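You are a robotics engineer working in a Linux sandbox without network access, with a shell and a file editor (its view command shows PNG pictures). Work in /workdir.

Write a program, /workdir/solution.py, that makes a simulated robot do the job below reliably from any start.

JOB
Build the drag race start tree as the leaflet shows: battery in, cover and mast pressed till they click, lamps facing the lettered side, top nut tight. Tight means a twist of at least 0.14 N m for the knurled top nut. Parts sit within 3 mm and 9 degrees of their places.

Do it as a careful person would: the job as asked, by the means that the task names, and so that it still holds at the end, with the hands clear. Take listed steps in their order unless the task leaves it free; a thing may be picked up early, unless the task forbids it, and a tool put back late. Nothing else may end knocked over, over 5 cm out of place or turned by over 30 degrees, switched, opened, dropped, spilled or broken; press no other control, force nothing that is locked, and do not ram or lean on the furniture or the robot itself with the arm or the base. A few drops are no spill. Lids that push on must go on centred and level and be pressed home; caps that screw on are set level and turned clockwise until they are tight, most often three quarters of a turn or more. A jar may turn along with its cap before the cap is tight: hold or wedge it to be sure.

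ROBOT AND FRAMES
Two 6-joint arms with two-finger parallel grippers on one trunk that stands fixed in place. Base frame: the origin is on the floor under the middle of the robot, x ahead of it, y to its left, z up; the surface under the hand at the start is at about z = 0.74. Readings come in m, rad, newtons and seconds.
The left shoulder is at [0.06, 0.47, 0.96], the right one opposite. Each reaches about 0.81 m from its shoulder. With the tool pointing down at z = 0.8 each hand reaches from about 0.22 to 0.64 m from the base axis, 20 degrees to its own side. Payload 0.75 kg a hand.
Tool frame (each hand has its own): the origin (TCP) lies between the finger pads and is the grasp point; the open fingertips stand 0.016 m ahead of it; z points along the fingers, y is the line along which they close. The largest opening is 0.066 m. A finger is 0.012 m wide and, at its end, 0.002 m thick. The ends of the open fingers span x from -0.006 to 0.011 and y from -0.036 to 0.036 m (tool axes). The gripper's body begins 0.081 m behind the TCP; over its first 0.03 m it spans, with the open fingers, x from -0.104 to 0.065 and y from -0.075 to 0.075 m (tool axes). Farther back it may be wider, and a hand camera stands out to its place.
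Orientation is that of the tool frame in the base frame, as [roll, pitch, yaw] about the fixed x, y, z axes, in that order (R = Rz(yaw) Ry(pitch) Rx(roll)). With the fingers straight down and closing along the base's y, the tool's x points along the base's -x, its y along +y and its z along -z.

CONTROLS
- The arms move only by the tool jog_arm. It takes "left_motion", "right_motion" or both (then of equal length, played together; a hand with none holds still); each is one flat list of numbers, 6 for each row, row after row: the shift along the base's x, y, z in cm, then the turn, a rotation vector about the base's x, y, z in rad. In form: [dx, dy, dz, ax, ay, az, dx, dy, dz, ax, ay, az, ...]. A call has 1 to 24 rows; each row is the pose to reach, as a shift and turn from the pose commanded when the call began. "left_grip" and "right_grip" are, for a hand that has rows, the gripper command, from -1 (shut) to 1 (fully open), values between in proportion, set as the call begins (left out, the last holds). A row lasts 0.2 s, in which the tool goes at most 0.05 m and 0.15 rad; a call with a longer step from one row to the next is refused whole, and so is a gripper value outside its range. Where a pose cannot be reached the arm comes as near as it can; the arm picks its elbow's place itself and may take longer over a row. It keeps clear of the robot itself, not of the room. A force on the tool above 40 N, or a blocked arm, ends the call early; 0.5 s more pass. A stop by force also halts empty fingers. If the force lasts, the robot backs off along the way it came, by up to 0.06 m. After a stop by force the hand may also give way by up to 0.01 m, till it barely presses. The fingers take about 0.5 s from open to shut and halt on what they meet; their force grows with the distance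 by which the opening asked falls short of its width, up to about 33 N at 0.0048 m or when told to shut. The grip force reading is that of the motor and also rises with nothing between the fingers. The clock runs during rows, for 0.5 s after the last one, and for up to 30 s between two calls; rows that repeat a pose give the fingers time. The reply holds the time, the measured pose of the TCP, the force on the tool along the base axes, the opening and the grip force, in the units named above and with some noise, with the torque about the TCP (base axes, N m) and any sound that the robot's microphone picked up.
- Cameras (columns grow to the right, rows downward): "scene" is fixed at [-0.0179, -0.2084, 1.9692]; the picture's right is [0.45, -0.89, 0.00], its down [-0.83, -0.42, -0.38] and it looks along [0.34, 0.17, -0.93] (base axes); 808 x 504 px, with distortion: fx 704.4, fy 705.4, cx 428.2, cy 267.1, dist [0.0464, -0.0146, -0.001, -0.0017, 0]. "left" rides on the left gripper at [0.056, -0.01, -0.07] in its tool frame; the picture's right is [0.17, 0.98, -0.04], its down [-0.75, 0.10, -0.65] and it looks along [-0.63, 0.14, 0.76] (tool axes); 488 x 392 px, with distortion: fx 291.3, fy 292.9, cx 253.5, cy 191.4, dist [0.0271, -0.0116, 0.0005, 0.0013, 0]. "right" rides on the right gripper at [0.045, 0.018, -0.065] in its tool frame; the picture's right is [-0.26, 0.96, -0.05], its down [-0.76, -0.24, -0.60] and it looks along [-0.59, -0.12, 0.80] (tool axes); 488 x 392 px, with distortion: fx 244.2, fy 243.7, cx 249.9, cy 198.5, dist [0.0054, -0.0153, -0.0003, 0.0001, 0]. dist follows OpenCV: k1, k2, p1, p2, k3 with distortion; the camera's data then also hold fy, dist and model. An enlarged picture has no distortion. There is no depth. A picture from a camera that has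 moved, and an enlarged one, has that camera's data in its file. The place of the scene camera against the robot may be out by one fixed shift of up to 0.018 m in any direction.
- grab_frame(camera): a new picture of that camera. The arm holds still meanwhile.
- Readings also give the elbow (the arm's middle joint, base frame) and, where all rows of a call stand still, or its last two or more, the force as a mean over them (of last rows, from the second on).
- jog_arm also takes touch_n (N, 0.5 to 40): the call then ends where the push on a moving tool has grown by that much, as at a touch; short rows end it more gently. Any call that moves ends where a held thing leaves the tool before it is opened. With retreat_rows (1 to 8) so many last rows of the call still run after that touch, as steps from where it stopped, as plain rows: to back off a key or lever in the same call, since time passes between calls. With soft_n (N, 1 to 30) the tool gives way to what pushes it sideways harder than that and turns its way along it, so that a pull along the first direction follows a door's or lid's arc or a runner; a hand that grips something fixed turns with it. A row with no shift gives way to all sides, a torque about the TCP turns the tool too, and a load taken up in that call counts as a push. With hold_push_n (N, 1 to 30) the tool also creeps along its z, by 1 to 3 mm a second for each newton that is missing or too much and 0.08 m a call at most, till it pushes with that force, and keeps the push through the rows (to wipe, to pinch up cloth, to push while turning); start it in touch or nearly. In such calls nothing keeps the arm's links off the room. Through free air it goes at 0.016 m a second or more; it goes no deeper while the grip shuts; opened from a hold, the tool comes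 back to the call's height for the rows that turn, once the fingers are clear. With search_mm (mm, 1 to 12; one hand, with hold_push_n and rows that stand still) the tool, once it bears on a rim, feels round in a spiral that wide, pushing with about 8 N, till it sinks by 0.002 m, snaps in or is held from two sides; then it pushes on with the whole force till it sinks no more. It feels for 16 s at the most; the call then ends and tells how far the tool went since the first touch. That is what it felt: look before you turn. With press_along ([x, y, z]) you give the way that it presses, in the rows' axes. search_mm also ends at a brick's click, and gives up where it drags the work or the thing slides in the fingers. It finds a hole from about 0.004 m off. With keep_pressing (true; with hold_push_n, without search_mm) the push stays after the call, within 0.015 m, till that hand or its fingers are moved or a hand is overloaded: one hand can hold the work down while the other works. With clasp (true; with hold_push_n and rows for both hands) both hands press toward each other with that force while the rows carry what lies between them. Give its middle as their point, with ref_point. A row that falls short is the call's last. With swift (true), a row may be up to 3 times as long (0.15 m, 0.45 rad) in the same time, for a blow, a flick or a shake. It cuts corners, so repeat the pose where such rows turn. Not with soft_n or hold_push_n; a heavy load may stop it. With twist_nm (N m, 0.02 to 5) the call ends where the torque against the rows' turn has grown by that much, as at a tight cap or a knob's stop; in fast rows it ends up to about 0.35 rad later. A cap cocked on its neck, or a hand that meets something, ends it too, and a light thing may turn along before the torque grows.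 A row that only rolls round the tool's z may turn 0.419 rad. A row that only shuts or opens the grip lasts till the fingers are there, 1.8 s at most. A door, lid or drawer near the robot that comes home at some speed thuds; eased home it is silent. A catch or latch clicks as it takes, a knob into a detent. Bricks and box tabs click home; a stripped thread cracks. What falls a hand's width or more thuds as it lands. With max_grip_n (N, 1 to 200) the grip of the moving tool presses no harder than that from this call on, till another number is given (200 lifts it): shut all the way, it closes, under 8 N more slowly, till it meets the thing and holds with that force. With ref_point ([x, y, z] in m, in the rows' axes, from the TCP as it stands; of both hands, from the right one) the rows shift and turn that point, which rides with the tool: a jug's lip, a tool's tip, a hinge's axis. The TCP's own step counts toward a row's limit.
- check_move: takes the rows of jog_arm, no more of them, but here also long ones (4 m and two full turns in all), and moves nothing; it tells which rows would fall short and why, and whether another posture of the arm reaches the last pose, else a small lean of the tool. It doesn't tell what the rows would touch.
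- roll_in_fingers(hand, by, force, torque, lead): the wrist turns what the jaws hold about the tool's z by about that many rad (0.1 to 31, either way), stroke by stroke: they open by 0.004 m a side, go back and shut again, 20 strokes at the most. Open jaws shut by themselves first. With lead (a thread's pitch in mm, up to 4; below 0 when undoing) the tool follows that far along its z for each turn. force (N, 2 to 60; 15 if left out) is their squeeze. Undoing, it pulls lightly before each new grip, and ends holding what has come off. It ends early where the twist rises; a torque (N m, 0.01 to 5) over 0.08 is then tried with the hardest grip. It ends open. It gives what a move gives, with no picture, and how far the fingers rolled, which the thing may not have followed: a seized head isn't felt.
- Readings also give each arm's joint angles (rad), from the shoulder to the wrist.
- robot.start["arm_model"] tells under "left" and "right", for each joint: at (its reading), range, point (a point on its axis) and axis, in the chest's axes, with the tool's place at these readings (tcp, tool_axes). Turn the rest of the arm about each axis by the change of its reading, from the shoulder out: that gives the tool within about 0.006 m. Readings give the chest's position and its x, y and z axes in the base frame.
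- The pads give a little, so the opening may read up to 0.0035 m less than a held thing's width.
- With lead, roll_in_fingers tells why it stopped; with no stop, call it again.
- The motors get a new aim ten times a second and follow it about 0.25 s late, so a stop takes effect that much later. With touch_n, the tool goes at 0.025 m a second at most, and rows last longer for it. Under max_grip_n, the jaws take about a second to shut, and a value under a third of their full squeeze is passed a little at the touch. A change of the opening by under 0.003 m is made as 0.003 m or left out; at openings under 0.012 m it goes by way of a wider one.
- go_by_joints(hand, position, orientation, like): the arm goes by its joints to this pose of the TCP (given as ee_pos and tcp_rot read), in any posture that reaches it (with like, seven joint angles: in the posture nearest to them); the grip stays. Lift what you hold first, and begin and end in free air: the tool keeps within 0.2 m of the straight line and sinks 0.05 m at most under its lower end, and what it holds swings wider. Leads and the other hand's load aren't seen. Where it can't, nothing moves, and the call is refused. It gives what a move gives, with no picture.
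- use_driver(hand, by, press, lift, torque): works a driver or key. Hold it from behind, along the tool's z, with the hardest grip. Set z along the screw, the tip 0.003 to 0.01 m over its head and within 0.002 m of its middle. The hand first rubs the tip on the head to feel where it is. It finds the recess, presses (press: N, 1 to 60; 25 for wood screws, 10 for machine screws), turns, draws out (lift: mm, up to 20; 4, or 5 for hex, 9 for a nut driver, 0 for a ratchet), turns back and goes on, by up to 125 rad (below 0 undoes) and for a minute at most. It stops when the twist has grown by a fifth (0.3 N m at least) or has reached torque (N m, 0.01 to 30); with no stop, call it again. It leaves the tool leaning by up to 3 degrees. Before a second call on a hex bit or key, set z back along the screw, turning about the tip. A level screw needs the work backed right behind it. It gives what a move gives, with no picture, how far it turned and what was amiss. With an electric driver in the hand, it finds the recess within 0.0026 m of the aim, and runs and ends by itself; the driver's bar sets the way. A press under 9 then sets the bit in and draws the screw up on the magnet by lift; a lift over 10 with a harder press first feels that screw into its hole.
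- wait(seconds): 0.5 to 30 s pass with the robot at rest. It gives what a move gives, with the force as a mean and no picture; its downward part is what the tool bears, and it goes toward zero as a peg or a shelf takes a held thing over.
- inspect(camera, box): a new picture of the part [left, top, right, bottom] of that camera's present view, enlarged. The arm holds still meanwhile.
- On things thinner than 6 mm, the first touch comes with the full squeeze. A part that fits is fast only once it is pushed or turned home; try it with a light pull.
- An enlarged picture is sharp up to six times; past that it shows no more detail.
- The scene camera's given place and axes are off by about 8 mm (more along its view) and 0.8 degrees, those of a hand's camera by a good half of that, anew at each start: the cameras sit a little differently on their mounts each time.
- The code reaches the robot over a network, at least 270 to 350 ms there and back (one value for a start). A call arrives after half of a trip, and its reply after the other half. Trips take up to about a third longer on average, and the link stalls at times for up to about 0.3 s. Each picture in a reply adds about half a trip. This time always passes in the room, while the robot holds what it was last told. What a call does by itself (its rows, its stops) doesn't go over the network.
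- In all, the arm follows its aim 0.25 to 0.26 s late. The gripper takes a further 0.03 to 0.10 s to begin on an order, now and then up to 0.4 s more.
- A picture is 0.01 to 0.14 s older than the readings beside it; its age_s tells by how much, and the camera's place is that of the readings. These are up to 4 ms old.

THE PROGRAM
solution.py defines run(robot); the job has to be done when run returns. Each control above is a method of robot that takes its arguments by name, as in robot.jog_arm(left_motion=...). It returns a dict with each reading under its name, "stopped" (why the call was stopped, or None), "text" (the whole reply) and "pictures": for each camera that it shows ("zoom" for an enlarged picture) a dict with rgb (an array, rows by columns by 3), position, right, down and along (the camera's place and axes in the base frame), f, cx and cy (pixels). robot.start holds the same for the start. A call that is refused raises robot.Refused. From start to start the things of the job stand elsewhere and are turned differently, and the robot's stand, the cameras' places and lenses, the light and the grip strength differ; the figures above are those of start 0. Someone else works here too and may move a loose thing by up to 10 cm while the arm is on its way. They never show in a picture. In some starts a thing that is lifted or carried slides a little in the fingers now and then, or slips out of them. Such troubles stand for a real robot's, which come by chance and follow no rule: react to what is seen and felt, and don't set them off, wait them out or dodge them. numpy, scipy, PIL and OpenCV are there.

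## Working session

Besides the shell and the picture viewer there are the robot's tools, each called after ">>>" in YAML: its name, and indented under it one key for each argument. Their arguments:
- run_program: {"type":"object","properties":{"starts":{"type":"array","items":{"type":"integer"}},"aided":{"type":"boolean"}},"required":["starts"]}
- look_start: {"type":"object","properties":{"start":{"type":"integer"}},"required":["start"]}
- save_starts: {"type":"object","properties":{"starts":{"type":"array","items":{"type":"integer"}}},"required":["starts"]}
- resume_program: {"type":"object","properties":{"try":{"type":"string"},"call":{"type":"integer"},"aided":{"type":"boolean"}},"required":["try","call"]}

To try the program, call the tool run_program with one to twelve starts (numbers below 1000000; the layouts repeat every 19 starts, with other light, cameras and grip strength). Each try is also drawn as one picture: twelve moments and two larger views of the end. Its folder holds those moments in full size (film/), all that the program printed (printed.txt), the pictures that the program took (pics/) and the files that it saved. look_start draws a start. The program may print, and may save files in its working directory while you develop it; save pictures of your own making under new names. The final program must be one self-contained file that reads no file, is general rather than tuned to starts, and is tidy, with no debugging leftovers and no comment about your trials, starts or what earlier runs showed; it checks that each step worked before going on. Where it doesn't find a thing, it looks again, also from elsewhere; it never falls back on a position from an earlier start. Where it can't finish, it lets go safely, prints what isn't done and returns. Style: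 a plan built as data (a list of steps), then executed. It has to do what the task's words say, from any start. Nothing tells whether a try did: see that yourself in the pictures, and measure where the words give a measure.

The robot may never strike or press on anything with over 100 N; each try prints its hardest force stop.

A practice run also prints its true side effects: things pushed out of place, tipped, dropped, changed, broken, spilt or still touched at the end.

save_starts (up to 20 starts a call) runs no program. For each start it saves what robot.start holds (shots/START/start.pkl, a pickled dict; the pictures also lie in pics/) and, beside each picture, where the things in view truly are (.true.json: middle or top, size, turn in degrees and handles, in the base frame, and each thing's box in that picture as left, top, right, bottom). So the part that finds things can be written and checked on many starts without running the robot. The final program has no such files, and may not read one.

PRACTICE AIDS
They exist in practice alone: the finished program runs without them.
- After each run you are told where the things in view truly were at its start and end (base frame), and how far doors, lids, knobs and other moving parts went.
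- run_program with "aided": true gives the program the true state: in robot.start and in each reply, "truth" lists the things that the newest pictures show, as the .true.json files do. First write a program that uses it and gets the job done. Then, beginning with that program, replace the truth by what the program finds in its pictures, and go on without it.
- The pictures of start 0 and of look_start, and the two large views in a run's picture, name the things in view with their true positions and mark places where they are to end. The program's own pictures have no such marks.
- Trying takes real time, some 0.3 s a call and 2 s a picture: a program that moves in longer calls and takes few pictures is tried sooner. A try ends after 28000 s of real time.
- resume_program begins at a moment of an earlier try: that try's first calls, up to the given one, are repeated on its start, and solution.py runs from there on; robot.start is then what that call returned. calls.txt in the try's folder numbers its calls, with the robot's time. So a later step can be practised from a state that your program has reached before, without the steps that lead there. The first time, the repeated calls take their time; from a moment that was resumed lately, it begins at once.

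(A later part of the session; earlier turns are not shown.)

```bash
cd /workdir && cat src/f_bench.py
```

```text
# ---------------------------------------------------------------- the bench: what lies where
# The world frame is the mat's: z up from its surface, x along its grid and away from the robot.

TABLE_GUESS = 0.74
WORK_AREA = np.array(list(product(np.linspace(0.2, 0.65, 16), np.linspace(-0.46, 0.44, 31), (0.02,))))
MAT_SIZE = np.array([0.294, 0.544])
MAT_RIM = 22 * MM               # from the outermost crossings of the grid to the mat's edge
TABLE = np.eye(4), ((-1, -1, -1), (1, 1, 0))
THROAT = 91 * MM                # how far the mast may pass the underside of a held pod


class Part:
    """One thing of the kit: its seat on the base and the height there at which it first meets the tree, in mm."""

    def __init__(self, name, kind, tint=None, seat=(0, 0, 0), mouth=0.0):
        self.name, self.kind, self.tint = name, kind, tint
        self.nominal_seat, self.nominal_entry = np.array(seat) * MM, (mouth - seat[2]) * MM
        self.pose = None
        self.seen_tint = np.zeros(3)
        self.seated = False
        self.resize(1.0)

    def resize(self, scale):
        self.scale = scale
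        self.shape = self.kind.shape.placed(scale=scale)
        self.boxes = np.array(self.kind.boxes) * MM * scale
        self.seat, self.entry = shift(*self.nominal_seat * scale), self.nominal_entry * scale
        self.release = max(0.0, self.entry - THROAT)
        self.corners = np.array(list(product(*zip(self.boxes[:, 0].min(0), self.boxes[:, 1].max(0)))))
        self.middle = self.boxes[0].mean(0)
        self.twins = np.array([upright((0, 0, 0), yaw) for yaw in np.arange(0, 6.28, max(self.kind.period, np.pi / 6))])

    @property
    def place(self):
        return apply(self.pose, self.middle)

    def rests(self):
        """The poses in which it can lie on the table with its middle over the origin; upright first."""
        turns = [(0, 0, 0), (QUARTER, 0, 0), (-QUARTER, 0, 0), (np.pi, 0, 0), (0, QUARTER, 0), (0, -QUARTER, 0)]
        return [self.lying(turn(vector), (0, 0)) for vector in turns]

    def lying(self, axes, spot):
        return frame(axes, np.r_[spot - (axes @ self.middle)[:2], -(self.corners @ axes[2]).min()])


def grey_of(view, bare):
    return np.median(view.colours(bare) if len(bare) else view.rgb.reshape(-1, 3), 0)


def tint_at(view, part, pose, blockers=()):
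    """The colour of a part's paint against the mat's grey, as a vector that grows with saturation."""
    points = np.array(part.kind.paint).reshape(-1, 3) * MM * part.scale
    points = apply(pose, points[~hidden(apply(inverse(pose), view.eye), points, part.shape.solids, -0.2 * MM)])
    points = points[view.shows(points) & ~hidden(view.eye, points, blockers, MM)]
    if not len(points):
        return np.zeros(3)
    tints = np.log((view.colours(points) + 20) / (view.cache["grey"] + 20))
    tints -= tints.mean(1, keepdims=True)
    return tints[np.argsort(norm(tints))[len(tints) // 2:]].mean(0)


def tint_match(tint, name):
    """Above zero where a measured tint is the named colour."""
    along = tint @ TINTS[name]
    return 0.12 - norm(tint) if name == "white" else along - 2 * norm(tint - along * np.array(TINTS[name])) - 0.04


def part_spheres(part, pose):
    """Small spheres that fill a part's boxes."""
    points = [list(product(*(np.linspace(a + 2 * MM, b - 2 * MM, 2 + int((b - a) / 0.02)) for a, b in box.T)))
              for box in part.boxes]
    points = apply(pose, np.vstack(points))
    return np.c_[points, np.full(len(points), 2 * MM)]


class Obstacles:
    """Boxes, each given by a pose and its two corners in that pose's frame."""

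    def __init__(self, boxes):
        self.into = np.array([inverse(pose @ shift(*np.mean(corners, 0))) for pose, corners in boxes])
        self.halves = np.array([np.ptp(corners, axis=0) / 2 for _, corners in boxes])

    def distance(self, points):
        local = (points @ self.into[:, :3, :3].reshape(-1, 3).T).reshape(points.shape[:-1] + (-1, 3))
        beyond = np.abs(local + self.into[:, :3, 3]) - self.halves
        return (norm(np.maximum(beyond, 0)) + np.minimum(beyond.max(-1), 0)).min(-1)

    def room(self, arm, q, spheres):
        """For each posture, the gap that is left round the forearm and the spheres that ride with the tool."""
        elbows, wrists, tools = arm.calibration.links(q)
        centres = spheres[:, :3] @ np.swapaxes(tools[:, :3, :3], 1, 2) + tools[:, None, :3, 3]
        return np.minimum((self.distance(centres) - spheres[:, 3]).min(1),
                          self.distance(np.linspace(elbows, wrists, 8)).min(0) - 50 * MM)


class Bench:
    """Finds the mat and the parts on it, and keeps track of them."""

    def __init__(self, link, arms, parts):
        self.link, self.arms = link, arms
        self.base, self.block = Part("base", BASE, "amber"), Part("mast holder", BLOCK)
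        self.parts = [self.base, self.block, *parts]
        self.mast = next(part for part in parts if part.kind is MAST)
        self.held = None
        self.sized = False
        self.refuted = []      # (kind, pose) of finds that a closer look did not bear out
        self.bare = np.zeros((0, 3))              # the grid's crossings that have been seen
        self.low = self.high = np.zeros(2)        # and the corners of the mat as far as they tell
        self.scene_given = View(link.start["pictures"]["scene"]).given
        self._set_stand(shift(z=-TABLE_GUESS))

    def _set_stand(self, stand):
        self.stand, self.scene = stand, stand @ self.scene_given
        for arm in self.arms:
            arm.calibration.stand = stand

    def standing(self, *but):
        return [part for part in self.parts if part.pose is not None and part is not self.held and part not in but]

    def tree(self):
        return [part for part in self.parts if part.seated or part is self.base]

    def whole(self, part):
        """The parts that move as one with this one, each with its pose in this one's frame."""
        if part is self.block and self.in_holder():
            return [(part, np.eye(4)), (self.mast, inverse(part.pose) @ self.mast.pose)]
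        return [(other, other.seat) for other in self.tree()] if part is self.base else [(part, np.eye(4))]

    def in_holder(self):
        return {self.block, self.mast} <= set(self.standing()) and norm((self.block.place - self.mast.place)[:2]) < 5 * MM

    def shape_of(self, part):
        return sum((other.shape.placed(pose) for other, pose in self.whole(part)), Shape())

    def put(self, part, pose):
        for other, within in self.whole(part):
            other.pose = None if pose is None else pose @ within

    def forget(self, part):
        self.refuted.append((part.kind, part.pose))
        self.put(part, None)

    def missing(self):
        return [part for part in self.parts if part.pose is None and not part.seated]

    def solids(self, *but):
        return [solid for part in self.standing(*but) for solid in part.shape.placed(part.pose).solids]

    # ---- the scene camera

    def _scene_views(self, points):
        """The scene camera's whole view and enlarged tiles that cover the points."""
        whole = self.link.picture("scene", self.scene)
        pixels = whole.project(points[whole.shows(points)])
        size = whole.size * np.clip(whole.pixels_per_mm(points.mean(0)) / 2.2, 1 / 6, 1) / 1.15
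        counts = np.ceil(np.ptp(pixels, axis=0) / size / 1.08).astype(int)
        views = [whole]
        for corner in product(*map(np.linspace, pixels.min(0), pixels.max(0) - size, counts)):
            if ((pixels >= corner) & (pixels <= corner + size)).all(1).sum() > 2:
                rays = whole.rays(np.array([corner, corner + size]))
                views.append(self.link.picture("scene", self.scene, apply(self.scene, rays)))
        return views

    def find_mat(self):
        """Lay the world frame on the mat's grid; gives an overhead view of the mat."""
        views = self._scene_views(WORK_AREA)
        lines = [np.concatenate(part) for part in zip(*map(grid_lines, views[1:]))]
        found = grid_pose(lines, upright((0, 0, 0), -grid_heading(lines, self.scene)) @ self.scene)
        if found is None:
            raise Trouble("the mat is not to be seen")
        stand, middle = found @ inverse(self.scene_given), np.array([0.4, 0, TABLE_GUESS])
        self._set_stand(upright(apply(stand, middle), yaw_of(stand)) @ shift(*-middle))
        self.scene = found
        for view in views:
            view.pose = self.scene
        return self.overview(views)

    @property
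    def unseen(self):
        """How much of the mat's depth and width has not been seen yet."""
        return np.maximum(MAT_SIZE - (self.high - self.low), 0)

    @property
    def area(self):
        """The part of the table on which things are looked for."""
        return self.low - self.unseen - (0.02, 0.11), self.high + self.unseen + (0.0, 0.01)

    def overview(self, views=None):
        if views is None:
            views = self._scene_views(np.array(list(product(*np.linspace(*self.area, 12).T, (0.0, 0.08)))))
        if self.unseen.max() > 5 * MM:
            table = (0.05, -0.6), (0.8, 0.65)
            self.bare = np.unique(np.vstack([self.bare, bare_mat(overhead(views, *table), *table)]), axis=0)
            if not len(self.bare):
                raise Trouble("the mat is not to be seen")
            self.low, self.high = self.bare.min(0)[:2] - MAT_RIM, self.bare.max(0)[:2] + MAT_RIM
        view = overhead(views, self.area[0] - 0.06, self.area[1] + 0.12)
        view.cache["grey"] = grey_of(view, self.bare[views[0].shows(self.bare)])
        return view

    # ---- finding parts in an overhead view

    def _candidates(self, view, part, rests, wanted, effort):
        """Fits of a part at the likeliest free places, the best first."""
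        others = Obstacles([TABLE] + [(other.pose, box) for other in self.standing() for box in other.boxes])
        sights, shape = [(view, self.solids())], self.shape_of(part)
        loose = ON_TABLE if self.sized else ON_TABLE[:6] + (0.05,)
        found = []
        for rest in rests:
            period = part.kind.period if abs(rest[2, 2]) > 0.5 else 2 * np.pi
            raised = apply(rest, part.corners)[:, 2].min() > MM
            area = (self.base.place[:2] - 0.07, self.base.place[:2] + 0.07) if raised else self.area
            tried = []
            for pose in sweep(view, part.shape, rest, *area, period):
                place = apply(pose, part.middle)
                if others.distance(place) > 3 * MM and all(norm(place - other) > 0.018 for other in tried):
                    tried.append(place)
                    for flip in np.arange(0, period - 0.001, np.pi):
                        start = upright(place, flip) @ shift(*-place) @ pose
                        found.append(fit(sights, shape, start, loose, reaches=WIDE_REACHES))
                        if effort > 1 and found[-1].share < 0.7 and part.kind not in (BASE, BLOCK):
                            found.append(best_fit(sights, shape, [found[-1].pose], LEANING))
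                if len(tried) > wanted + 3:
                    break
        least = 0.4 if len(self.whole(part)) > 1 else max(0.65 - 0.05 * effort, 0.5)
        best = []
        for one in sorted(found, key=merit, reverse=True):
            if (one.share > least and one.count > 30 and others.distance(part_spheres(part, one.pose)[:, :3]).min() > -2 * MM
                    and (part.kind is POD or not part.tint or tint_at(view, part, one.pose) @ TINTS[part.tint] > 0.12)
                    and sum(kind is part.kind and norm((pose - one.pose)[:3, 3]) < 8 * MM for kind, pose in self.refuted) < 2
                    and all(norm(apply(one.pose - other.pose, part.middle)) > 0.02 for other in best)):
                best.append(one)
        return best

    def find(self, view, effort=0):
        """Look for the missing parts: upright on the table, and with more effort on any face or on the base."""
        for kind in (POD, BASE, COVER, BLOCK, BATTERY, NUT, MAST):
            wanted = [part for part in self.missing() if part.kind is kind]
            if wanted and kind is MAST and self.block.pose is not None and self._holds_mast(view, self.block.pose):
                self.mast.pose = self.block.pose @ shift(z=BLOCK_FLOOR * MM * self.block.scale)
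            elif wanted and (effort or kind is not MAST):
                self._find_kind(view, wanted, effort)

    def _find_kind(self, view, wanted, effort):
        part = wanted[0]
        rests = part.rests()[:2 if part.kind is MAST else 4 if part.kind is NUT else 6]
        found = self._candidates(view, part, rests[:1], len(wanted), effort)
        if found and not self.sized and part.kind is POD:
            self.sized = True
            for other in self.parts:
                other.resize(float(np.median([one.scale for one in found[:3]])))
            return self._find_kind(view, wanted, effort)
        if effort and part.kind not in (BASE, BLOCK) and sum(one.share > 0.8 for one in found) < len(wanted):
            if self.base.pose is not None:
                rests += [shift(z=PLATE_TOP * MM * part.scale) @ rest for rest in rests]
            found = self._candidates(view, part, rests, len(wanted), effort)
        if part.kind is BLOCK and not effort:
            found = [one for one in found if self._holds_mast(view, one.pose)]
        if found and part.kind is POD:
            self.name_pods(wanted, [(one.pose, tint_at(view, part, one.pose)) for one in found[:len(wanted)]])
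        elif found:
            self.put(part, found[0].pose)

    @staticmethod
    def name_pods(pods, sightings):
        """Share out (pose, tint) pairs among the pods by their colours; a tie changes nothing."""
        scores = np.array([[tint_match(tint, pod.tint) + 1e-3 * (pose is pod.pose) for pose, tint in sightings]
                           for pod in pods])
        for pod, one in zip(*linear_sum_assignment(scores, maximize=True)):
            pods[pod].pose, pods[pod].seen_tint = sightings[one] if scores[pod, one] > -0.25 else (None, np.zeros(3))

    def _holds_mast(self, view, holder):
        pose = holder @ shift(z=BLOCK_FLOOR * MM * self.block.scale)
        sights = [(view, self.solids() + self.block.shape.placed(holder).solids)]
        return fit(sights, self.mast.shape, pose, (MM, MM, FIXED, 0.01, 0.01, 0.02, FIXED)).share > 0.35

    def review(self, view, effort):
        """Look anew for what is missing or no longer lies where it did; what is merely hidden keeps its place."""
        doubted = [(part, part.pose) for part in self.standing(self.block, *self.tree()) if
                   fit([(view, self.solids(part))], part.shape, part.pose, ON_TABLE, reaches=WIDE_REACHES).share < 0.5]
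        for part, _ in doubted:
            part.pose = None
        self.find(view)
        for part, pose in doubted:
            if part.pose is None:
                part.pose = pose
        self.find(view, effort)

    # ---- the hand cameras

    def calibrate_camera(self, arm):
        """Find how the camera sits on the hand from the fingertips in its pictures."""
        sights = []
        for width in (36 * MM, FULL_WIDTH):
            arm.grip(width, rows=2)
            view = arm.picture(apply(arm.pose, rectangle(22, width / MM / 2 + 18, 5) * MM))
            view.pose = arm.mount
            sights.append((view, finger_shape(arm.width)))
        axes = arm.mount[:3, :3].T
        offsets = np.vstack([lattice(15 * MM, MM, *axes[:2]) + axes[2] * depth for depth in np.linspace(-18, 18, 13) * MM])
        scores = sum(matches(view, shape, np.eye(4), offsets, 1.0, count=60) for view, shape in sights)
        found = fit([(view, ()) for view, _ in sights], [shape for _, shape in sights], shift(*offsets[scores.argmax()]),
                    CAMERA_SLACK, prior=np.eye(4))
        if found.share > 0.5:
            arm.mount, arm.mount_known = inverse(found.pose) @ arm.mount, True

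    def look(self, arm):
        """A picture of the hand's camera, placed by the mat's grid; the arm's calibration learns from it."""
        if not arm.mount_known and self.held is None:
            self.calibrate_camera(arm)
        view = arm.picture()
        bare = self.bare[view.shows(self.bare) & ~hidden(view.eye, self.bare, self.in_hand_solids(arm), 0)]
        found = grid_pose(grid_lines(view, self.low, self.high), view.pose)
        if found is None and len(bare) > 30:
            nearest = bare[np.argsort(norm(bare - view.eye))[:150]]
            found = grid_pose(grid_lines(arm.picture(nearest), self.low, self.high), view.pose)
        if found is not None:
            expected, view.pose = view.pose, found
            doubt = arm.calibration.uncertainty(arm.q) + 2.5 * MM
            cells = lattice(min(2.5 * doubt, 0.06), GRID)
            things = sum((part.shape.placed(part.pose) for part in self.standing()), Shape())
            scores = matches(view, things, np.eye(4), cells, 1.2, self.in_hand_solids(arm), 300)
            scores -= 0.02 * (norm((view.eye - cells - expected[:3, 3])[:, :2]) / doubt) ** 2
            view.pose = shift(*-cells[scores.argmax()]) @ view.pose
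            surprise = gap(expected, view.pose)
            if abs(surprise[2]) < 3 * doubt and norm(surprise[3:]) < 15 * doubt:
                arm.calibration.learn(arm.q, view.pose @ inverse(arm.mount))
            else:
                view.pose = expected
        view.cache["grey"] = grey_of(view, bare)
        return view

    def in_hand_solids(self, arm, *but):
        shape = finger_solids(arm.width)
        if self.held is not None and self.held not in but:
            shape += self.held.shape.placed(arm.load)
        return shape.placed(arm.pose).solids

    def sights(self, arm, views, *but):
        blockers = self.in_hand_solids(arm, *but) + self.solids(*but)
        return [(view, blockers) for view in views]

    def refit(self, arm, part, views):
        """Put right the pose of a thing that lies about where it is expected; it is forgotten if it is not there."""
        if part is self.mast and self.in_holder():
            part = self.block
        members = [other for other, _ in self.whole(part)]
        shape, sights = self.shape_of(part), self.sights(arm, views, *members)
        flips = (0, np.pi) if part.kind is POD else (0,)
        starts = [upright(part.place, flip) @ shift(*-part.place) @ part.pose for flip in flips]
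        for reach, swing in ((12 * MM, 0.1), (25 * MM, 0.6)):
            starts += [seek(views[0], shape, start, reach, swing, blockers=sights[0][1]) for start in starts[:len(flips)]]
            found = best_fit(sights, shape, starts, ON_TABLE)
            if found.share > (0.5 if part is self.base else 0.7):
                break
        if part is self.base and found.count < 40:
            return False
        if part is not self.base and found.share < 0.6:
            found = best_fit(sights, shape, [found.pose], LEANING)
        if found.share < (0.35 if len(members) > 1 else 0.52):
            self.forget(part)
            return False
        self.put(part, found.pose)
        if part.kind is POD:
            part.seen_tint = max(part.seen_tint, tint_at(views[0], part, part.pose, sights[0][1]), key=norm)
            pods = [pod for pod in self.standing() if pod.kind is POD and not pod.seated]
            self.name_pods(pods, [(pod.pose, pod.seen_tint) for pod in pods])
        return part.pose is not None

    def refit_held(self, arm, views):
        """Measure how the held part sits in the fingers."""
        part, tool = self.held, arm.pose
        sights, expected = self.sights(arm, views, part), tool @ arm.load
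        loose, axes = (3 * MM, 0.5 * MM, 2 * MM, 0.02, 0.05, 0.02, FIXED), tool[:3, :3]
        if part.kind is MAST:      # too slim for its turn to be seen, but the pads hold it square
            loose = loose[:5] + (FIXED, FIXED)
            axes = np.c_[unit(np.cross(tool[:3, 1], expected[:3, 2])), tool[:3, 1], expected[:3, 2]]
        found = best_fit(sights, part.shape, [expected], loose, axes, expected)
        slid = seek(views[0], part.shape, expected, 18 * MM, 0.5, tool[:3, [2, 0, 1]], sights[0][1])
        slid = best_fit(sights, part.shape, [slid], loose, axes)
        if slid.share > found.share + 0.08:
            found = slid
        if found.share > 0.45:
            arm.load = inverse(tool) @ found.pose

    def mouth(self, part):
        """The tree, in the base's frame, with only those edges that lie round the place where the part goes in."""
        shape = self.shape_of(self.base)
        away = shape.rows[:, :3] - part.seat[:3, 3] - part.entry * UP
        shape.rows = shape.rows[(norm(away[:, :2]) < norm(part.corners[0, :2]) + 13 * MM) & (away[:, 2] > -25 * MM)]
        return shape

    def mouth_error(self, arm, part, views):
        """How far the place where the part goes in lies from where the tree's pose has it."""
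        found = best_fit(self.sights(arm, views, *self.tree()), self.mouth(part), [self.base.pose],
                         (2 * MM, 2 * MM, 0.15 * MM, FIXED, FIXED, 0.03, FIXED), prior=self.base.pose)
        place = part.seat[:3, 3] + part.entry * UP
        return (apply(found.pose, place) - apply(self.base.pose, place)) * (found.share > 0.4)

    def find_in_seat(self, arm, part, views):
        """The pose of a part that was let go in or over its seat, or None if it is not to be seen there."""
        seat, sights = self.base.pose @ part.seat, self.sights(arm, views, part)
        loose = (2 * MM,) * 3 + (0.03,) * 3 + (FIXED,)
        found = best_fit(sights, part.shape, [seat, shift(z=4 * MM) @ seat], loose)
        if found.share < 0.7:
            rises = np.outer(np.arange(0, part.entry + 2 * MM, MM), UP)
            caught = shift(*rises[matches(views[0], part.shape, seat, rises, 1.2, sights[0][1]).argmax()]) @ seat
            askew = seek(views[0], part.shape, shift(z=part.entry) @ seat, 15 * MM, 0.4, blockers=sights[0][1])
            other = best_fit(sights, part.shape, [caught, askew], LEANING)
            found = other if other.share > found.share + 0.1 else found
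        return found.pose if found.share > 0.5 else None
```

```bash
cd /workdir && cat src/e_arm.py; cat dev/t35.py; cat dev/hooks.py
```

```text
# ---------------------------------------------------------------- the arms

HALF_PLAY = np.array([5.0, 11.5, 7.5, 2.5, 2.5, 4.5]) * 1e-3     # each joint's friction band, rad
RUN_UP = np.array([8, 7, 9, 8, -16, 14]) * 1e-3                  # and its last stretch of way to a fine position
STIFFNESS = np.array([43.0, 265.0, 227.0, 78.0, 37.0, 10.4])     # of each joint's servo, N m/rad
MOVING = [0, 1, 3, 4, 5, 6]                                      # the six real joints among the seven read
TIP = np.array([3.4, 0.0, 15.5]) * MM                            # middle between the fingertips, tool frame
FULL_WIDTH = 66 * MM
CAMERA_SLACK = (6 * MM,) * 3 + (0.008,) * 3 + (FIXED,)


class Trouble(Exception):
    """A step did not work out as planned."""


class Chain:
    """Closed-form kinematics of one arm: a waist, two links and a three-axis wrist."""

    def __init__(self, model, chest):
        points, tcp = apply(chest, model["point"]), apply(chest, model["tcp"])
        self.shoulder = points[1]
        self.upper, self.fore = norm(points[3] - points[1]), norm(points[5] - points[3])
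        self.hand = norm(tcp - points[5])
        q = self.joints(frame(np.array(model["tool_axes"]).T, tcp))
        axes = gap(self.tool(q), self.tool(q + 0.01 * np.eye(6)))[:, 3:]
        self.signs = np.sign((axes * np.array(model["axis"])[MOVING]).sum(1))
        self.zero = q - self.signs * np.array(model["at"])[MOVING]
        self.limits = np.sort([self.angles(ends) for ends in np.array(model["range"]).T], axis=0).T

    def angles(self, readings):
        return self.signs * readings[MOVING] + self.zero

    @staticmethod
    def _swing(about_z, about_y):
        cz, sz, cy, sy = np.cos(about_z), np.sin(about_z), np.cos(about_y), np.sin(about_y)
        return np.stack([cz * cy, -sz, cz * sy, sz * cy, cz, sz * sy, -sy, 0 * sy, cy], -1).reshape(cz.shape + (3, 3))

    def links(self, q):
        """Elbow, wrist and tool pose for one set of joint angles or for an array of sets."""
        fore = self._swing(q[..., 0], q[..., 1] + q[..., 2])
        elbow = self.shoulder + self.upper * self._swing(q[..., 0], q[..., 1])[..., 2]
        wrist = elbow + self.fore * fore[..., 2]
        tool = np.zeros(q.shape[:-1] + (4, 4)) + np.eye(4)
        tool[..., :3, :3] = fore @ self._swing(q[..., 3], q[..., 4]) @ self._swing(q[..., 5], 0 * q[..., 5])
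        tool[..., :3, 3] = wrist + self.hand * tool[..., :3, 2]
        return elbow, wrist, tool

    def tool(self, q):
        return self.links(q)[2]

    def joints(self, tool):
        """Joint angles for tool poses; out of reach, the elbow comes out straight."""
        to = tool[..., :3, 3] - self.hand * tool[..., :3, 2] - self.shoulder
        bend = (norm(to) ** 2 - self.upper ** 2 - self.fore ** 2) / (2 * self.upper * self.fore)
        elbow = np.arccos(np.clip(bend, -1, 1))
        waist = np.arctan2(to[..., 1], to[..., 0])
        shoulder = np.arctan2(norm(to[..., :2]), to[..., 2]) - np.arctan2(
            self.fore * np.sin(elbow), self.upper + self.fore * np.cos(elbow))
        rest = np.swapaxes(self._swing(waist, shoulder + elbow), -1, -2) @ tool[..., :3, :3]
        return np.stack([waist, shoulder, elbow, np.arctan2(rest[..., 1, 2], rest[..., 0, 2]),
                         np.arccos(np.clip(rest[..., 2, 2], -1, 1)),
                         np.arctan2(rest[..., 2, 1], -rest[..., 2, 0])], -1)

    @staticmethod
    def burden(q):
        """How much of its greatest load by gravity each joint bears."""
        level, plumb = np.sin(q[..., 1] + q[..., 2]), np.cos(q[..., 1] + q[..., 2])
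        roll, pitch = q[..., 3], q[..., 4]
        elbow = level + 0.25 * (level * np.cos(pitch) + plumb * np.cos(roll) * np.sin(pitch))
        return np.stack([0 * roll, 0.6 * np.sin(q[..., 1]) + 0.4 * elbow, elbow, -level * np.sin(roll) * np.sin(pitch),
                         plumb * np.sin(pitch) + level * np.cos(roll) * np.cos(pitch), 0 * roll], -1)


class Calibration:
    """Where the tool truly is over the mat for given joint readings, learned from the hand's pictures."""

    SPREAD = np.r_[[0.015] * 3, 0.008, 0.008, 0.04,      # the robot's stand
                   [0.001] * 3, 0.008, 0.008, 0.04,      # the tool on the wrist
                   FIXED, [0.03] * 4, FIXED,             # the joints' zeros
                   FIXED, [0.02] * 4, FIXED]             # the joints' give under gravity
    NOISE = np.r_[[0.7 * MM] * 3, [0.003] * 3]

    def __init__(self, chain, stand):
        self.chain, self.stand = chain, stand
        self.values = np.zeros(len(self.SPREAD))
        self.doubt = np.diag(self.SPREAD ** 2)
        self.touch_up = np.eye(4)
        self.samples = []

    def _ends(self, values):
        pivot = shift(*self.chain.shoulder)
        return nudged(self.stand @ pivot, values[:6]) @ inverse(pivot), nudged(self.touch_up, values[6:12])

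    def links(self, q, values=None):
        values = self.values if values is None else values
        stand, mount = self._ends(values)
        elbow, wrist, tool = self.chain.links(q + values[12:18] + values[18:] * self.chain.burden(q))
        return apply(stand, elbow), apply(stand, wrist), stand @ tool @ mount

    def tool(self, q, values=None):
        return self.links(q, values)[2]

    def joints(self, tool):
        stand, mount = self._ends(self.values)
        true = self.chain.joints(inverse(stand) @ tool @ inverse(mount))
        q = true
        for _ in range(3):
            q = true - self.values[12:18] - self.values[18:] * self.chain.burden(q)
        return q

    def _slopes(self, q):
        here = self.tool(q)
        return np.stack([gap(here, self.tool(q, self.values + step)) for step in 1e-5 * np.eye(len(self.values))], -1) / 1e-5

    def uncertainty(self, q):
        slopes = self._slopes(q)[:2]
        return float(np.sqrt(np.trace(slopes @ self.doubt @ slopes.T)))

    def learn(self, q, tool):
        self.samples = [sample for sample in self.samples if norm(sample[0] - q) > 0.05] + [(q, tool)]
        angles, tools = map(np.array, zip(*self.samples))
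        self.touch_up = np.eye(4)
        for leeway in (1e3, 4.0, 4.0):
            miss = gap(self.tool(angles), tools) / self.NOISE
            trust = 1 / np.sqrt(1 + (norm(miss)[:, None] / leeway) ** 2)
            slopes = (self._slopes(angles) * (trust / self.NOISE)[..., None]).reshape(-1, len(self.values))
            self.doubt = np.linalg.inv(slopes.T @ slopes + np.diag(self.SPREAD ** -2))
            self.values += self.doubt @ (slopes.T @ (trust * miss).ravel() - self.values / self.SPREAD ** 2)
        self.touch_up = inverse(self.tool(q)) @ tool


class Link:
    """The line to the robot: keeps the newest readings and what the microphone has heard."""

    def __init__(self, robot):
        self.robot, self.start, self.readings = robot, robot.start, robot.start
        self.clicks = 0

    def call(self, control, **arguments):
        try:
            reply = getattr(self.robot, control)(**arguments)
        except self.robot.Refused as refusal:
            raise Trouble(f"{control} was refused: {refusal}") from refusal
        if "left_ee_pos" in reply:
            self.readings = reply
        self.clicks += any(sound in reply["text"].partition("heard")[2] for sound in ("snap", "click"))
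        return reply

    def picture(self, camera, pose, points=None):
        """The camera's whole view, or an enlargement of the part that shows the points."""
        whole = View(self.start["pictures"][camera])
        whole.pose = pose
        low, high = np.zeros(2), whole.size
        if points is not None:
            pixels = np.clip(whole.project(points), 0, whole.size)
            size = whole.size * np.clip((np.ptp(pixels, axis=0) / whole.size).max() * 1.15, 1 / 6, 1)
            low = np.clip((pixels.min(0) + pixels.max(0) - size) / 2, 0, whole.size - size)
            high = low + size
        view = View(self.call("inspect", camera=camera, box=np.r_[low, high].astype(int).tolist())["pictures"]["zoom"])
        view.pose = pose
        return view


class Arm:
    """One arm: its readings, its hand camera, and moves that allow for the joints' sag and friction."""

    SAG = np.array([0.0, 0.026, 0.010, 0.004, 0.008, 0.0])

    def __init__(self, link, name):
        self.link, self.name = link, name
        self.chain = Chain(link.start["arm_model"][name], shift(*link.start["chest position"]))
        self.calibration = Calibration(self.chain, np.eye(4))
        self.mount = inverse(self.chain.tool(self.q)) @ View(link.start["pictures"][name]).given
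        self.mount_known = False
        self.load = np.eye(4)          # the pose of what it holds, in the tool frame
        self.side = np.zeros(6)        # where in its friction band each joint's command lies, -1 to 1
        self.bias = np.zeros(6)
        self.aim = self._commands(self.q, self.side)

    def reading(self, what):
        return np.asarray(self.link.readings[f"{self.name}_{what}"], float)

    @property
    def q(self):
        return self.chain.angles(self.reading("joint angles"))

    @property
    def pose(self):
        return self.calibration.tool(self.q)

    @property
    def width(self):
        return float(self.reading("width"))

    @property
    def shoulder(self):
        return apply(self.calibration.stand, self.chain.shoulder)

    def picture(self, points=None):
        return self.link.picture(self.name, self.pose @ self.mount, points)

    def _commands(self, q, side):
        return q - self.SAG * self.chain.burden(q) + self.bias + side * HALF_PLAY

    def _levers(self, point):
        """How a point that rides with the tool moves with each joint."""
        tools = self.calibration.tool(self.q + 1e-5 * np.eye(6)) @ shift(*point)
        return (tools[:, :3, 3] - apply(self.pose, point)) / 1e-5

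    def send(self, commands, width=None, **options):
        """Play rows of joint commands."""
        if width is not None:
            options[f"{self.name}_grip"] = float(np.clip(2 * width / FULL_WIDTH - 1, -1, 1))
        commands = np.clip(np.unwrap([self.aim, *commands], axis=0)[1:], *self.chain.limits.T)
        for batch in np.array_split(commands, -(-len(commands) // 24)):
            rows = gap(self.chain.tool(self.aim), self.chain.tool(batch)) * (100, 100, 100, 1, 1, 1)
            reply = self.link.call("jog_arm", **{f"{self.name}_motion": rows.round(5).ravel().tolist()}, **options)
            self.aim = batch[-1]
            if reply["stopped"]:
                self.resume()
                raise Trouble(f"the {self.name} arm was stopped: {reply['stopped']}")

    def resume(self):
        """Take up the command anew after the robot has changed it by itself."""
        self.side, self.bias = np.zeros(6), np.zeros(6)
        self.aim = self._commands(self.q, self.side)

    def grip(self, width, rows=1):
        self.send([self.aim] * rows, width)

    def _relearn(self, start):
        """After a move in free air, what is left between command and reading is the joints' own lag."""
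        lead = self.aim - self._commands(self.q, 0)
        moved = ((self.q - start) * self.side > 0.001) | (np.abs(self.q - start) > 0.03)
        self.side = np.where(moved & (np.abs(self.side) > 0.99), self.side, np.clip(lead / HALF_PLAY, -1, 1))
        self.bias = self.bias + lead - self.side * HALF_PLAY

    def follow(self, path, width=None):
        """Run through joint readings, a row each."""
        start = last = self.q
        commands = []
        for q in path:
            self.side = np.clip(self.side + (q - last) / 0.0007, -1, 1)
            commands.append(self._commands(q, self.side))
            last = q
        self.send(commands + commands[-1:] * 2, width)
        self._relearn(start)

    def line(self, goal, step, start=None):
        """Joint readings along the straight way to a tool pose."""
        start = self.pose if start is None else start
        way = gap(start, goal)
        rows = int(max(norm(way[:3]) / step, norm(way[3:]) / min(8 * step, 0.1))) + 1
        return self.calibration.joints(np.array([nudged(start, way * (row + 1) / rows) for row in range(rows)]))

    def arc(self, start, end):
        """Joint readings along the way by the joints between two postures, easing in and out."""
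        rows = 2
        while True:
            share = np.linspace(0, 1, rows + 1)
            path = start + np.outer(share - 0.04 * np.sin(2 * np.pi * share), end - start)
            steps = gap(self.chain.tool(path[:-1]), self.chain.tool(path[1:]))
            if norm(steps[:, :3]).max() < 0.03 and norm(steps[:, 3:]).max() < 0.11:
                return path[1:]
            rows += 1 + rows // 8

    def glide(self, goal, step=8 * MM):
        self.follow(self.line(goal, step))

    def rub(self, goal, force, point):
        """Glide slowly to a pose while a point that rides with the tool pushes with a force."""
        path, give = self.line(goal, MM), self._levers(point) @ force / STIFFNESS
        self.side = np.clip((path[-1] - self.q) / 0.01 + give / HALF_PLAY, -1, 1)
        commands = self._commands(path, self.side) + give
        self.send([*commands, commands[-1], commands[-1]])

    def _shifted(self, way):
        """The command moved without any turn, which is the finest move that the arm has."""
        return self.chain.joints(shift(*way @ self.calibration.stand[:3, :3]) @ self.chain.tool(self.aim))

    def _level(self, command, like):
        """The command with its wrist set so that the tool points as in another."""
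        way = self.chain.links(command)[1] - self.chain.links(like)[1]
        return self.chain.joints(shift(*way) @ self.chain.tool(like))

    def home_in(self, goal, point=TIP, within=0.5 * MM):
        """Set the tool in free air. Every joint comes in from the same side each time, so its lag repeats."""
        self.side = np.sign(RUN_UP)
        command = self._commands(self.calibration.joints(goal), self.side)
        for attempt in range(12):
            back = command - RUN_UP - 2.6 * self.side * HALF_PLAY
            self.send([(self.aim + back) / 2, back, back, command - RUN_UP,
                       *(self._level(command - RUN_UP * share, command) for share in (0.65, 0.3, 0, 0))])
            self.bias = self.bias + (command - self._commands(self.q, self.side)) / min(attempt + 1, 4)
            miss = gap(self.pose @ shift(*point), goal @ shift(*point)) / (1 + 0.06 * attempt)
            if norm(miss[:2]) < within and abs(miss[2]) < 2 * MM and np.abs(miss[3:] / (2, 2, 1)).max() < 0.006:
                break
            command = self._commands(self.calibration.joints(goal), self.side)

    def lower(self, depth, step=2 * MM):
        """Go straight down from where home_in has set the tool."""
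        rows = [self._shifted(-UP * down) for down in np.linspace(0, depth, 2 + int(abs(depth) / step))[1:]]
        self.send(rows + rows[-1:])

    def sink_to(self, height):
        for _ in range(2):
            if self.pose[2, 3] > height + 0.8 * MM:
                self.lower(self.pose[2, 3] - height, 3 * MM)

    def press(self, *forces, point=TIP):
        """Push with each of these forces in turn on what the tool bears against."""
        q, levers, rows = self.q, self._levers(point), [self.aim]
        for force in forces:
            give = levers @ force / STIFFNESS
            self.side = np.clip(give / HALF_PLAY * 4, -1, 1)
            goal = self._commands(q, self.side) + give
            rows += list(np.linspace(rows[-1], goal, 2 + int(norm(goal - rows[-1]) / 0.015))[1:])
        self.send(rows[1:] + rows[-1:] * 2)

    def drag(self, way):
        """Draw a thing that is too heavy to lift over the table, learning the force that this takes."""
        start, force = self.pose, 3 * UP + 2 * unit(way)
        for _ in range(20 + int(norm(way) / (8 * MM))):
            done = (self.pose - start)[:3, 3] @ unit(way)
            if done > norm(way) - 3 * MM:
                return
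            goal = shift(*unit(way) * min(done + 12 * MM, norm(way) + 3 * MM)) @ start
            q = self.calibration.joints(goal)
            self.side = np.clip((q - self.q) / 0.005, -1, 1)
            command = self._commands(q, self.side) + self._levers(TIP) @ force / STIFFNESS
            self.send([*np.linspace(self.aim, command, 4)[1:], command])
            force[:2] += 150 * (goal - self.pose)[:2, 3]
            if norm(force) > 25:
                break
        raise Trouble("what the hand holds does not slide")

    def roll(self, angle):
        """Turn the wrist's last joint alone."""
        self.send(self.aim + np.outer(np.linspace(0, angle, 4)[1:], np.eye(6)[5]))
# offline stress test of the planner with the builder's own logic: t35.py seed0 count [layouts...]
exec(open('dev/t19.py').read().split("if __name__")[0])
def trial(s,seed,moved=True):
    rng=np.random.default_rng(seed); bench=fake(s); o=[]
    b=Builder.__new__(Builder); b.bench=bench; b.planner=Planner(bench); b.arms=bench.arms
    for a in b.arms:
        v=a.calibration.values; v[12:18]=rng.normal(0,0.02,6)*(0,1,1,1,1,0); v[18:]=(0,0.015,0.015,0.01,0.01,0); v[2]=rng.uniform(-.01,.01)
    victim=[bench.parts[rng.choice([2,3,5,6,7,8,9,10,11,11])] if moved else None]
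    def disturb(p):
        if p is not victim[0]: return
        victim[0]=None; things=Obstacles(b.planner.boxes(p))
        for _ in range(300):
            a=rng.uniform(0,6.28); g=shift(*rng.uniform(.05,.1)*np.array([np.cos(a),np.sin(a)]))@p.pose; pts=part_spheres(p,g)[:,:3]; c=apply(g,p.middle)
            if things.distance(pts).min()>0.008 and (pts[:,:2]>bench.low-(0.02,0.1)).all() and (pts[:,:2]<bench.high).all() and min(norm((c-x.shoulder)[:2]) for x in b.arms)<0.73:
                p.pose=g; o.append('MOVED:%s(%d,%d r%d)'%(p.name,*(c[:2]-bench.low)*1000,1000*min(norm((c-x.shoulder)[:2]) for x in b.arms))); raise Trouble('moved')
    last={}
    def search(*a):
        for p in bench.parts:
            if p.pose is None: p.pose=last[p]
            last[p]=p.pose
    def pick(m): disturb(m.part); b.move=m
    def set_down(g): o.append('F:'+b.move.part.name[:3]+' '+desc(b.move)); b.move.part.pose=g
    def slide(m):
        w=(m.goal-m.part.pose)[:3,3]; o.append('S:%s %s %s'%(m.part.name,np.round(w[:2]*1000).astype(int),desc(m))); p=bench.block if m.part.kind is MAST else bench.base; bench.put(p,shift(*w)@p.pose)
    b.search,b.pick,b.set_down,b.slide=search,pick,set_down,slide
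    def fit_(b,p): search(); b.fetch(p); o.append(desc(b.move)+('!%d'%b.move.cost if b.move.cost>6 else '')); p.seated=True; bench.put(bench.base,bench.base.pose)
    for act,p in [(Builder.make_room,None)]+[(fit_,p) for p in bench.parts[2:]]:
        for k in range(3):
            try: act(b,p); break
            except Trouble as t: o.append('<%s>'%str(t)[:12]) if str(t)!='moved' else 0
        else: return False,o
        if p is None: o.append('||')
    return True,o
if __name__=='__main__':
    s0,n=int(sys.argv[1]),int(sys.argv[2]); Ls=list(map(int,sys.argv[3:])) or range(19)
    for seed in range(s0,s0+abs(n)):
        for s in Ls:
            t0=time.time(); ok,o=trial(s,seed*100+s,n>0); print('ok' if ok else 'FAIL',s,seed,'%.0fs'%(time.time()-t0),' '.join(o),flush=True)

# ---------------- dev hooks (not in the final program)
import pickle as _pk, time as _time, os as _os, traceback as _tb, copy as _copy
np.set_printoptions(precision=2,suppress=True,linewidth=170)
_R=[None]; _B=[None]; _ST={}; _OUT=[None]; _print=print; _SUM=[]
RESUME=globals().get('RESUME')
def _state():
    b=_B[0]; P=b.bench.parts
    def enc(v):
        if isinstance(v,Part): return ('@part',P.index(v))
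        if isinstance(v,Arm): return ('@arm',b.arms.index(v))
        if isinstance(v,Move): return ('@move',{k:enc(x) for k,x in v.__dict__.items()})
        if isinstance(v,Kind): return ('@kind',[p.kind for p in P].index(v))
        if isinstance(v,list): return [enc(x) for x in v]
        if isinstance(v,tuple): return tuple(enc(x) for x in v)
        return v.copy() if isinstance(v,np.ndarray) and v.size<700 else v
    return [{k:enc(v) for k,v in o.__dict__.items() if not isinstance(v,(Link,Bench,Planner,Chain,Calibration,Shape,_Rec)) and k not in('start','readings','twins','corners','boxes')} for o in _objs(b)]
def _objs(b): return [b,b.link,b.bench,b.planner,*b.arms,*[a.calibration for a in b.arms],*b.bench.parts]
def _restore(b,st):
    P=list(b.bench.parts); A=list(b.arms)
    def dec(v):
        if isinstance(v,tuple) and len(v)==2 and isinstance(v[0],str) and v[0][:1]=='@':
            return P[v[1]] if v[0]=='@part' else A[v[1]] if v[0]=='@arm' else P[v[1]].kind if v[0]=='@kind' else Move(**{k:dec(x) for k,x in v[1].items()})
        if isinstance(v,list): return [dec(x) for x in v]
        if isinstance(v,tuple): return tuple(dec(x) for x in v)
        return v
    for o,d in zip(_objs(b),st): o.__dict__.update({k:dec(v) for k,v in d.items()})
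    for p in P: p.resize(p.scale)
class _Rec:
    def __init__(s,robot):
        s.robot=robot; s.log=[]; s.start=robot.start; s.Refused=robot.Refused; s.n0=0; s.add('start',{},robot.start); s.truth=[]
    def add(s,name,kw,r):
        q={k:v for k,v in r.items() if k!='pictures'}
        q['pictures']={c:{k:v for k,v in p.items() if k!='rgb'} for c,p in r.get('pictures',{}).items()}
        s.log.append((name,kw,q))
    def __getattr__(s,name):
        def f(**kw):
            if _B[0] and hasattr(_B[0],'move'): _ST.setdefault(N(),_state())
            r=getattr(s.robot,name)(**kw); s.add(name,kw,r)
            if name=='inspect' and r.get('truth'): s.truth=r['truth']
            if name!='inspect':
                ex=[l for l in r['text'].split('\n') if not l.startswith(('time:','left_','right_','chest ','left joints allow','right joints allow','stops so far'))]
                if ex or r['stopped']: say(f'   !{name}:',r['stopped'],'|',' / '.join(ex)[:400])
            return r
        return f
def N(): return len(_R[0].log)-1+_R[0].n0
def say(*a): _print(f'[{N()}]',*a,file=_OUT[0],flush=True)
def print(*a):
    say('PRINT',*a)
    if a[0].startswith(('END','Not done')): _print(f'[{N()}]',a[0][:50])
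def mmr(g): return np.round(np.r_[g[:3]*1000,np.degrees(g[3:])],1)
def draw(view,items,name):
    im=view.rgb[:,:,::-1].copy()
    for (sh,pose,bl),col in zip(items,((255,0,255),(255,255,0),(0,255,0))):
        pts=apply(pose,sh.seen(view.eye,pose,bl)[:,:3]); pts=pts[view.shows(pts)]
        for p in view.project(pts): cv2.circle(im,tuple(np.round(p*16).astype(int).tolist()),11,col,-1,cv2.LINE_AA,4)
    cv2.imwrite(f'dbg_{N():04d}_{name}.jpg',im,[cv2.IMWRITE_JPEG_QUALITY,90])
def _wrap(cls,name,after=None,before=None):
    if not hasattr(cls,name): return
    old=getattr(cls,name)
    def f(self,*a,**k):
        c=before(self,*a,**k) if before else None
        r=old(self,*a,**k)
        if after: after(self,r,c,*a,**k)
        return r
    setattr(cls,name,f)
_fit=fit; _F=[]
_bf=best_fit; _INB=[0]
def fit(*a,**k):
    r=_fit(*a,**k)
    if not _INB[0]: _F.append((r,a[0],a[1])); del _F[:-12]
    return r
def best_fit(*a,**k):
    _INB[0]=1; r=_bf(*a,**k); _INB[0]=0; _F.append((r,a[0],a[1])); del _F[:-12]; return r
def _fs(): return ' '.join('%.2f/%d'%(r.share,r.count) for r,_,_ in _F)
def _dr(name):
    if _F:
        r,S,sh=max(_F,key=lambda e:e[0].share); draw(S[-1][0],[(sh,r.pose,S[-1][1])],name.replace(' ','_'))
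def _pre(x): _F.clear(); return x
def _desc(m): return None if m is None else '%s %s w%d tilt%d%s cost%.1f'%(m.part.name,m.arm.name,m.width*1000/m.part.scale,round(np.degrees(np.pi-tilt_of(m.grasp))),'L' if (m.grasp!=m.hold).any() else '',m.cost)
_wrap(Calibration,'learn',before=lambda s,q,t:say('    learn',mmr(gap(s.tool(q),t)),'unc %.1f'%(s.uncertainty(q)*1000)))
_wrap(Bench,'refit',lambda s,r,c,arm,p,*a,**k:(say('  refit',p.name,r,_fs(),mmr(gap(c,p.pose)) if p.pose is not None else None),_dr('refit_'+p.name)),lambda s,arm,p,*a,**k:_pre(p.pose))
_wrap(Bench,'refit_held',lambda s,r,c,arm,*a:(say('  held',s.held.name,_fs(),mmr(gap(c,arm.load))),_dr('held')),lambda s,arm,*a:_pre(arm.load))
_wrap(Bench,'mouth_error',lambda s,r,c,*a:(say('  mouth',_fs(),np.round(r*1000,1)),_dr('mouth')),lambda s,*a:_pre(s.base.pose))
_wrap(Bench,'find_in_seat',lambda s,r,c,arm,p,*a:(say('  SEAT',p.name,_fs(),None if r is None else mmr(gap(s.base.pose@p.seat,r))),_dr('seat')),lambda s,*a:_pre(0))
_wrap(Bench,'calibrate_camera',lambda s,r,c,arm:say('  mount',arm.name,_fs(),mmr(gap(c,arm.mount))),lambda s,arm:_pre(arm.mount))
_wrap(Bench,'_candidates',lambda s,r,c,v,p,*a:say('  cand',p.name,' '.join('%.2f/%d'%(x.share,x.count) for x in r)))
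_wrap(Bench,'find',lambda s,r,c,v,*a,**k:(say('find: missing',[p.name for p in s.missing()],'scale %.3f'%s.base.scale),draw(v,[(sum((p.shape.placed(p.pose) for p in s.standing()),Shape()),np.eye(4),())],'find')))
_wrap(Builder,'take_hold',lambda s,r,c,m:say('gripped w %.1f'%(m.arm.width*1000),m.arm.reading('grip_force')),lambda s,m:say('PICK',_desc(m)))
_wrap(Builder,'set_down',before=lambda s,g:say('SETDOWN',s.bench.held.name,mmr(gap(s.bench.held.pose,g))))
_wrap(Builder,'press_home',before=lambda s,p:say('PRESSHOME'))
_wrap(Arm,'drag',lambda s,r,c,w:say('  dragged',mmr(gap(c,s.pose)),s.reading('ft_force')),lambda s,w:(say('DRAG',w*1000),s.pose)[1])
_wrap(Builder,'turn_nut',lambda s,r,c,be:say('  TWIST %.2f'%r,be,'idle %.2f'%np.median(s.moments[:60] or [0]),np.array(s.moments[max(c,len(s.moments)-12):]) if r>0.08 else ''),lambda s,be:len(s.moments))
_wrap(Builder,'search',before=lambda s,*a:say('SEARCH'))
_IN=[0]
def _hb(s,*a,**k): _IN[0]=1; _F.clear(); return N()
def _ha(s,r,c,goal,point=TIP,*a,**k): _IN[0]=0; say('  home_in',N()-c,'calls',mmr(gap(goal@shift(*point),s.pose@shift(*point))))
_wrap(Arm,'home_in',_ha,_hb)
def _sl(s,r,c,*a,**k):
    b=_B[0]
    if not _IN[0] and b.bench.held is not None and hasattr(b,'twin') and b.bench.base.pose is not None:
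        g=gap(b.over_seat(0),s.pose@s.load)
        if norm(g[:2])<0.02 and c!='press 0': say('    ',c,mmr(g),'F',s.reading('ft_force'),'w %.1f'%(s.width*1000))
    elif c.startswith('press') and int(c[6:])>9: say('    ',c,np.round((apply(s.pose,TIP)-b.over_seat(0)[:3,3])*1000,1),'F',s.reading('ft_force'),'w %.1f'%(s.width*1000))
_wrap(Arm,'glide',lambda s,r,c,*a,**k:_sl(s,r,'glide') if k.get('touching') else None)
_wrap(Arm,'lower',_sl,lambda s,*a,**k:'lower')
_wrap(Arm,'press',_sl,lambda s,f,*a,**k:'WIGGLE' if a else 'press %d'%-f[2])
_wrap(Builder,'__init__',before=lambda s,*a:_B.__setitem__(0,s))
_co=carry_out
def carry_out(b,step):
    say('=====',step.task,'t=%.0f'%b.link.readings['time']); _ST[N()]=_state(); return _co(b,step)
_run=run
def run(robot):
    _OUT[0]=open('trace.txt','w'); _R[0]=R=_Rec(robot); t0=_time.time()
    try:
        if RESUME:
            d,R.n0=RESUME; R.start=_pk.load(open(f'/workdir/runs/{d}/start.pkl','rb')); plan=make_plan()
            b=Builder(R,[s.part for s in plan if s.part]); _restore(b,_pk.load(open(f'/workdir/runs/{d}/states.pkl','rb'))[R.n0])
            L=_pk.load(open(f'/workdir/runs/{d}/log.pkl','rb')); b.link.readings=robot.start if 'left_ee_pos' in robot.start else [r for _,_,r in L[:R.n0+1] if 'left_ee_pos' in r][-1]
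            experiment(b,plan)
        else: _run(R)
    except Exception: say(_tb.format_exc()); raise
    finally:
        print('END real %.0f s cpu %.0f s'%(_time.time()-t0,_time.process_time()),'pics',sum(n=='inspect' for n,_,_ in R.log))
        _pk.dump(R.log,open('log.pkl','wb')); _pk.dump(_ST,open('states.pkl','wb')); _pk.dump(R.start,open('start.pkl','wb'))
```

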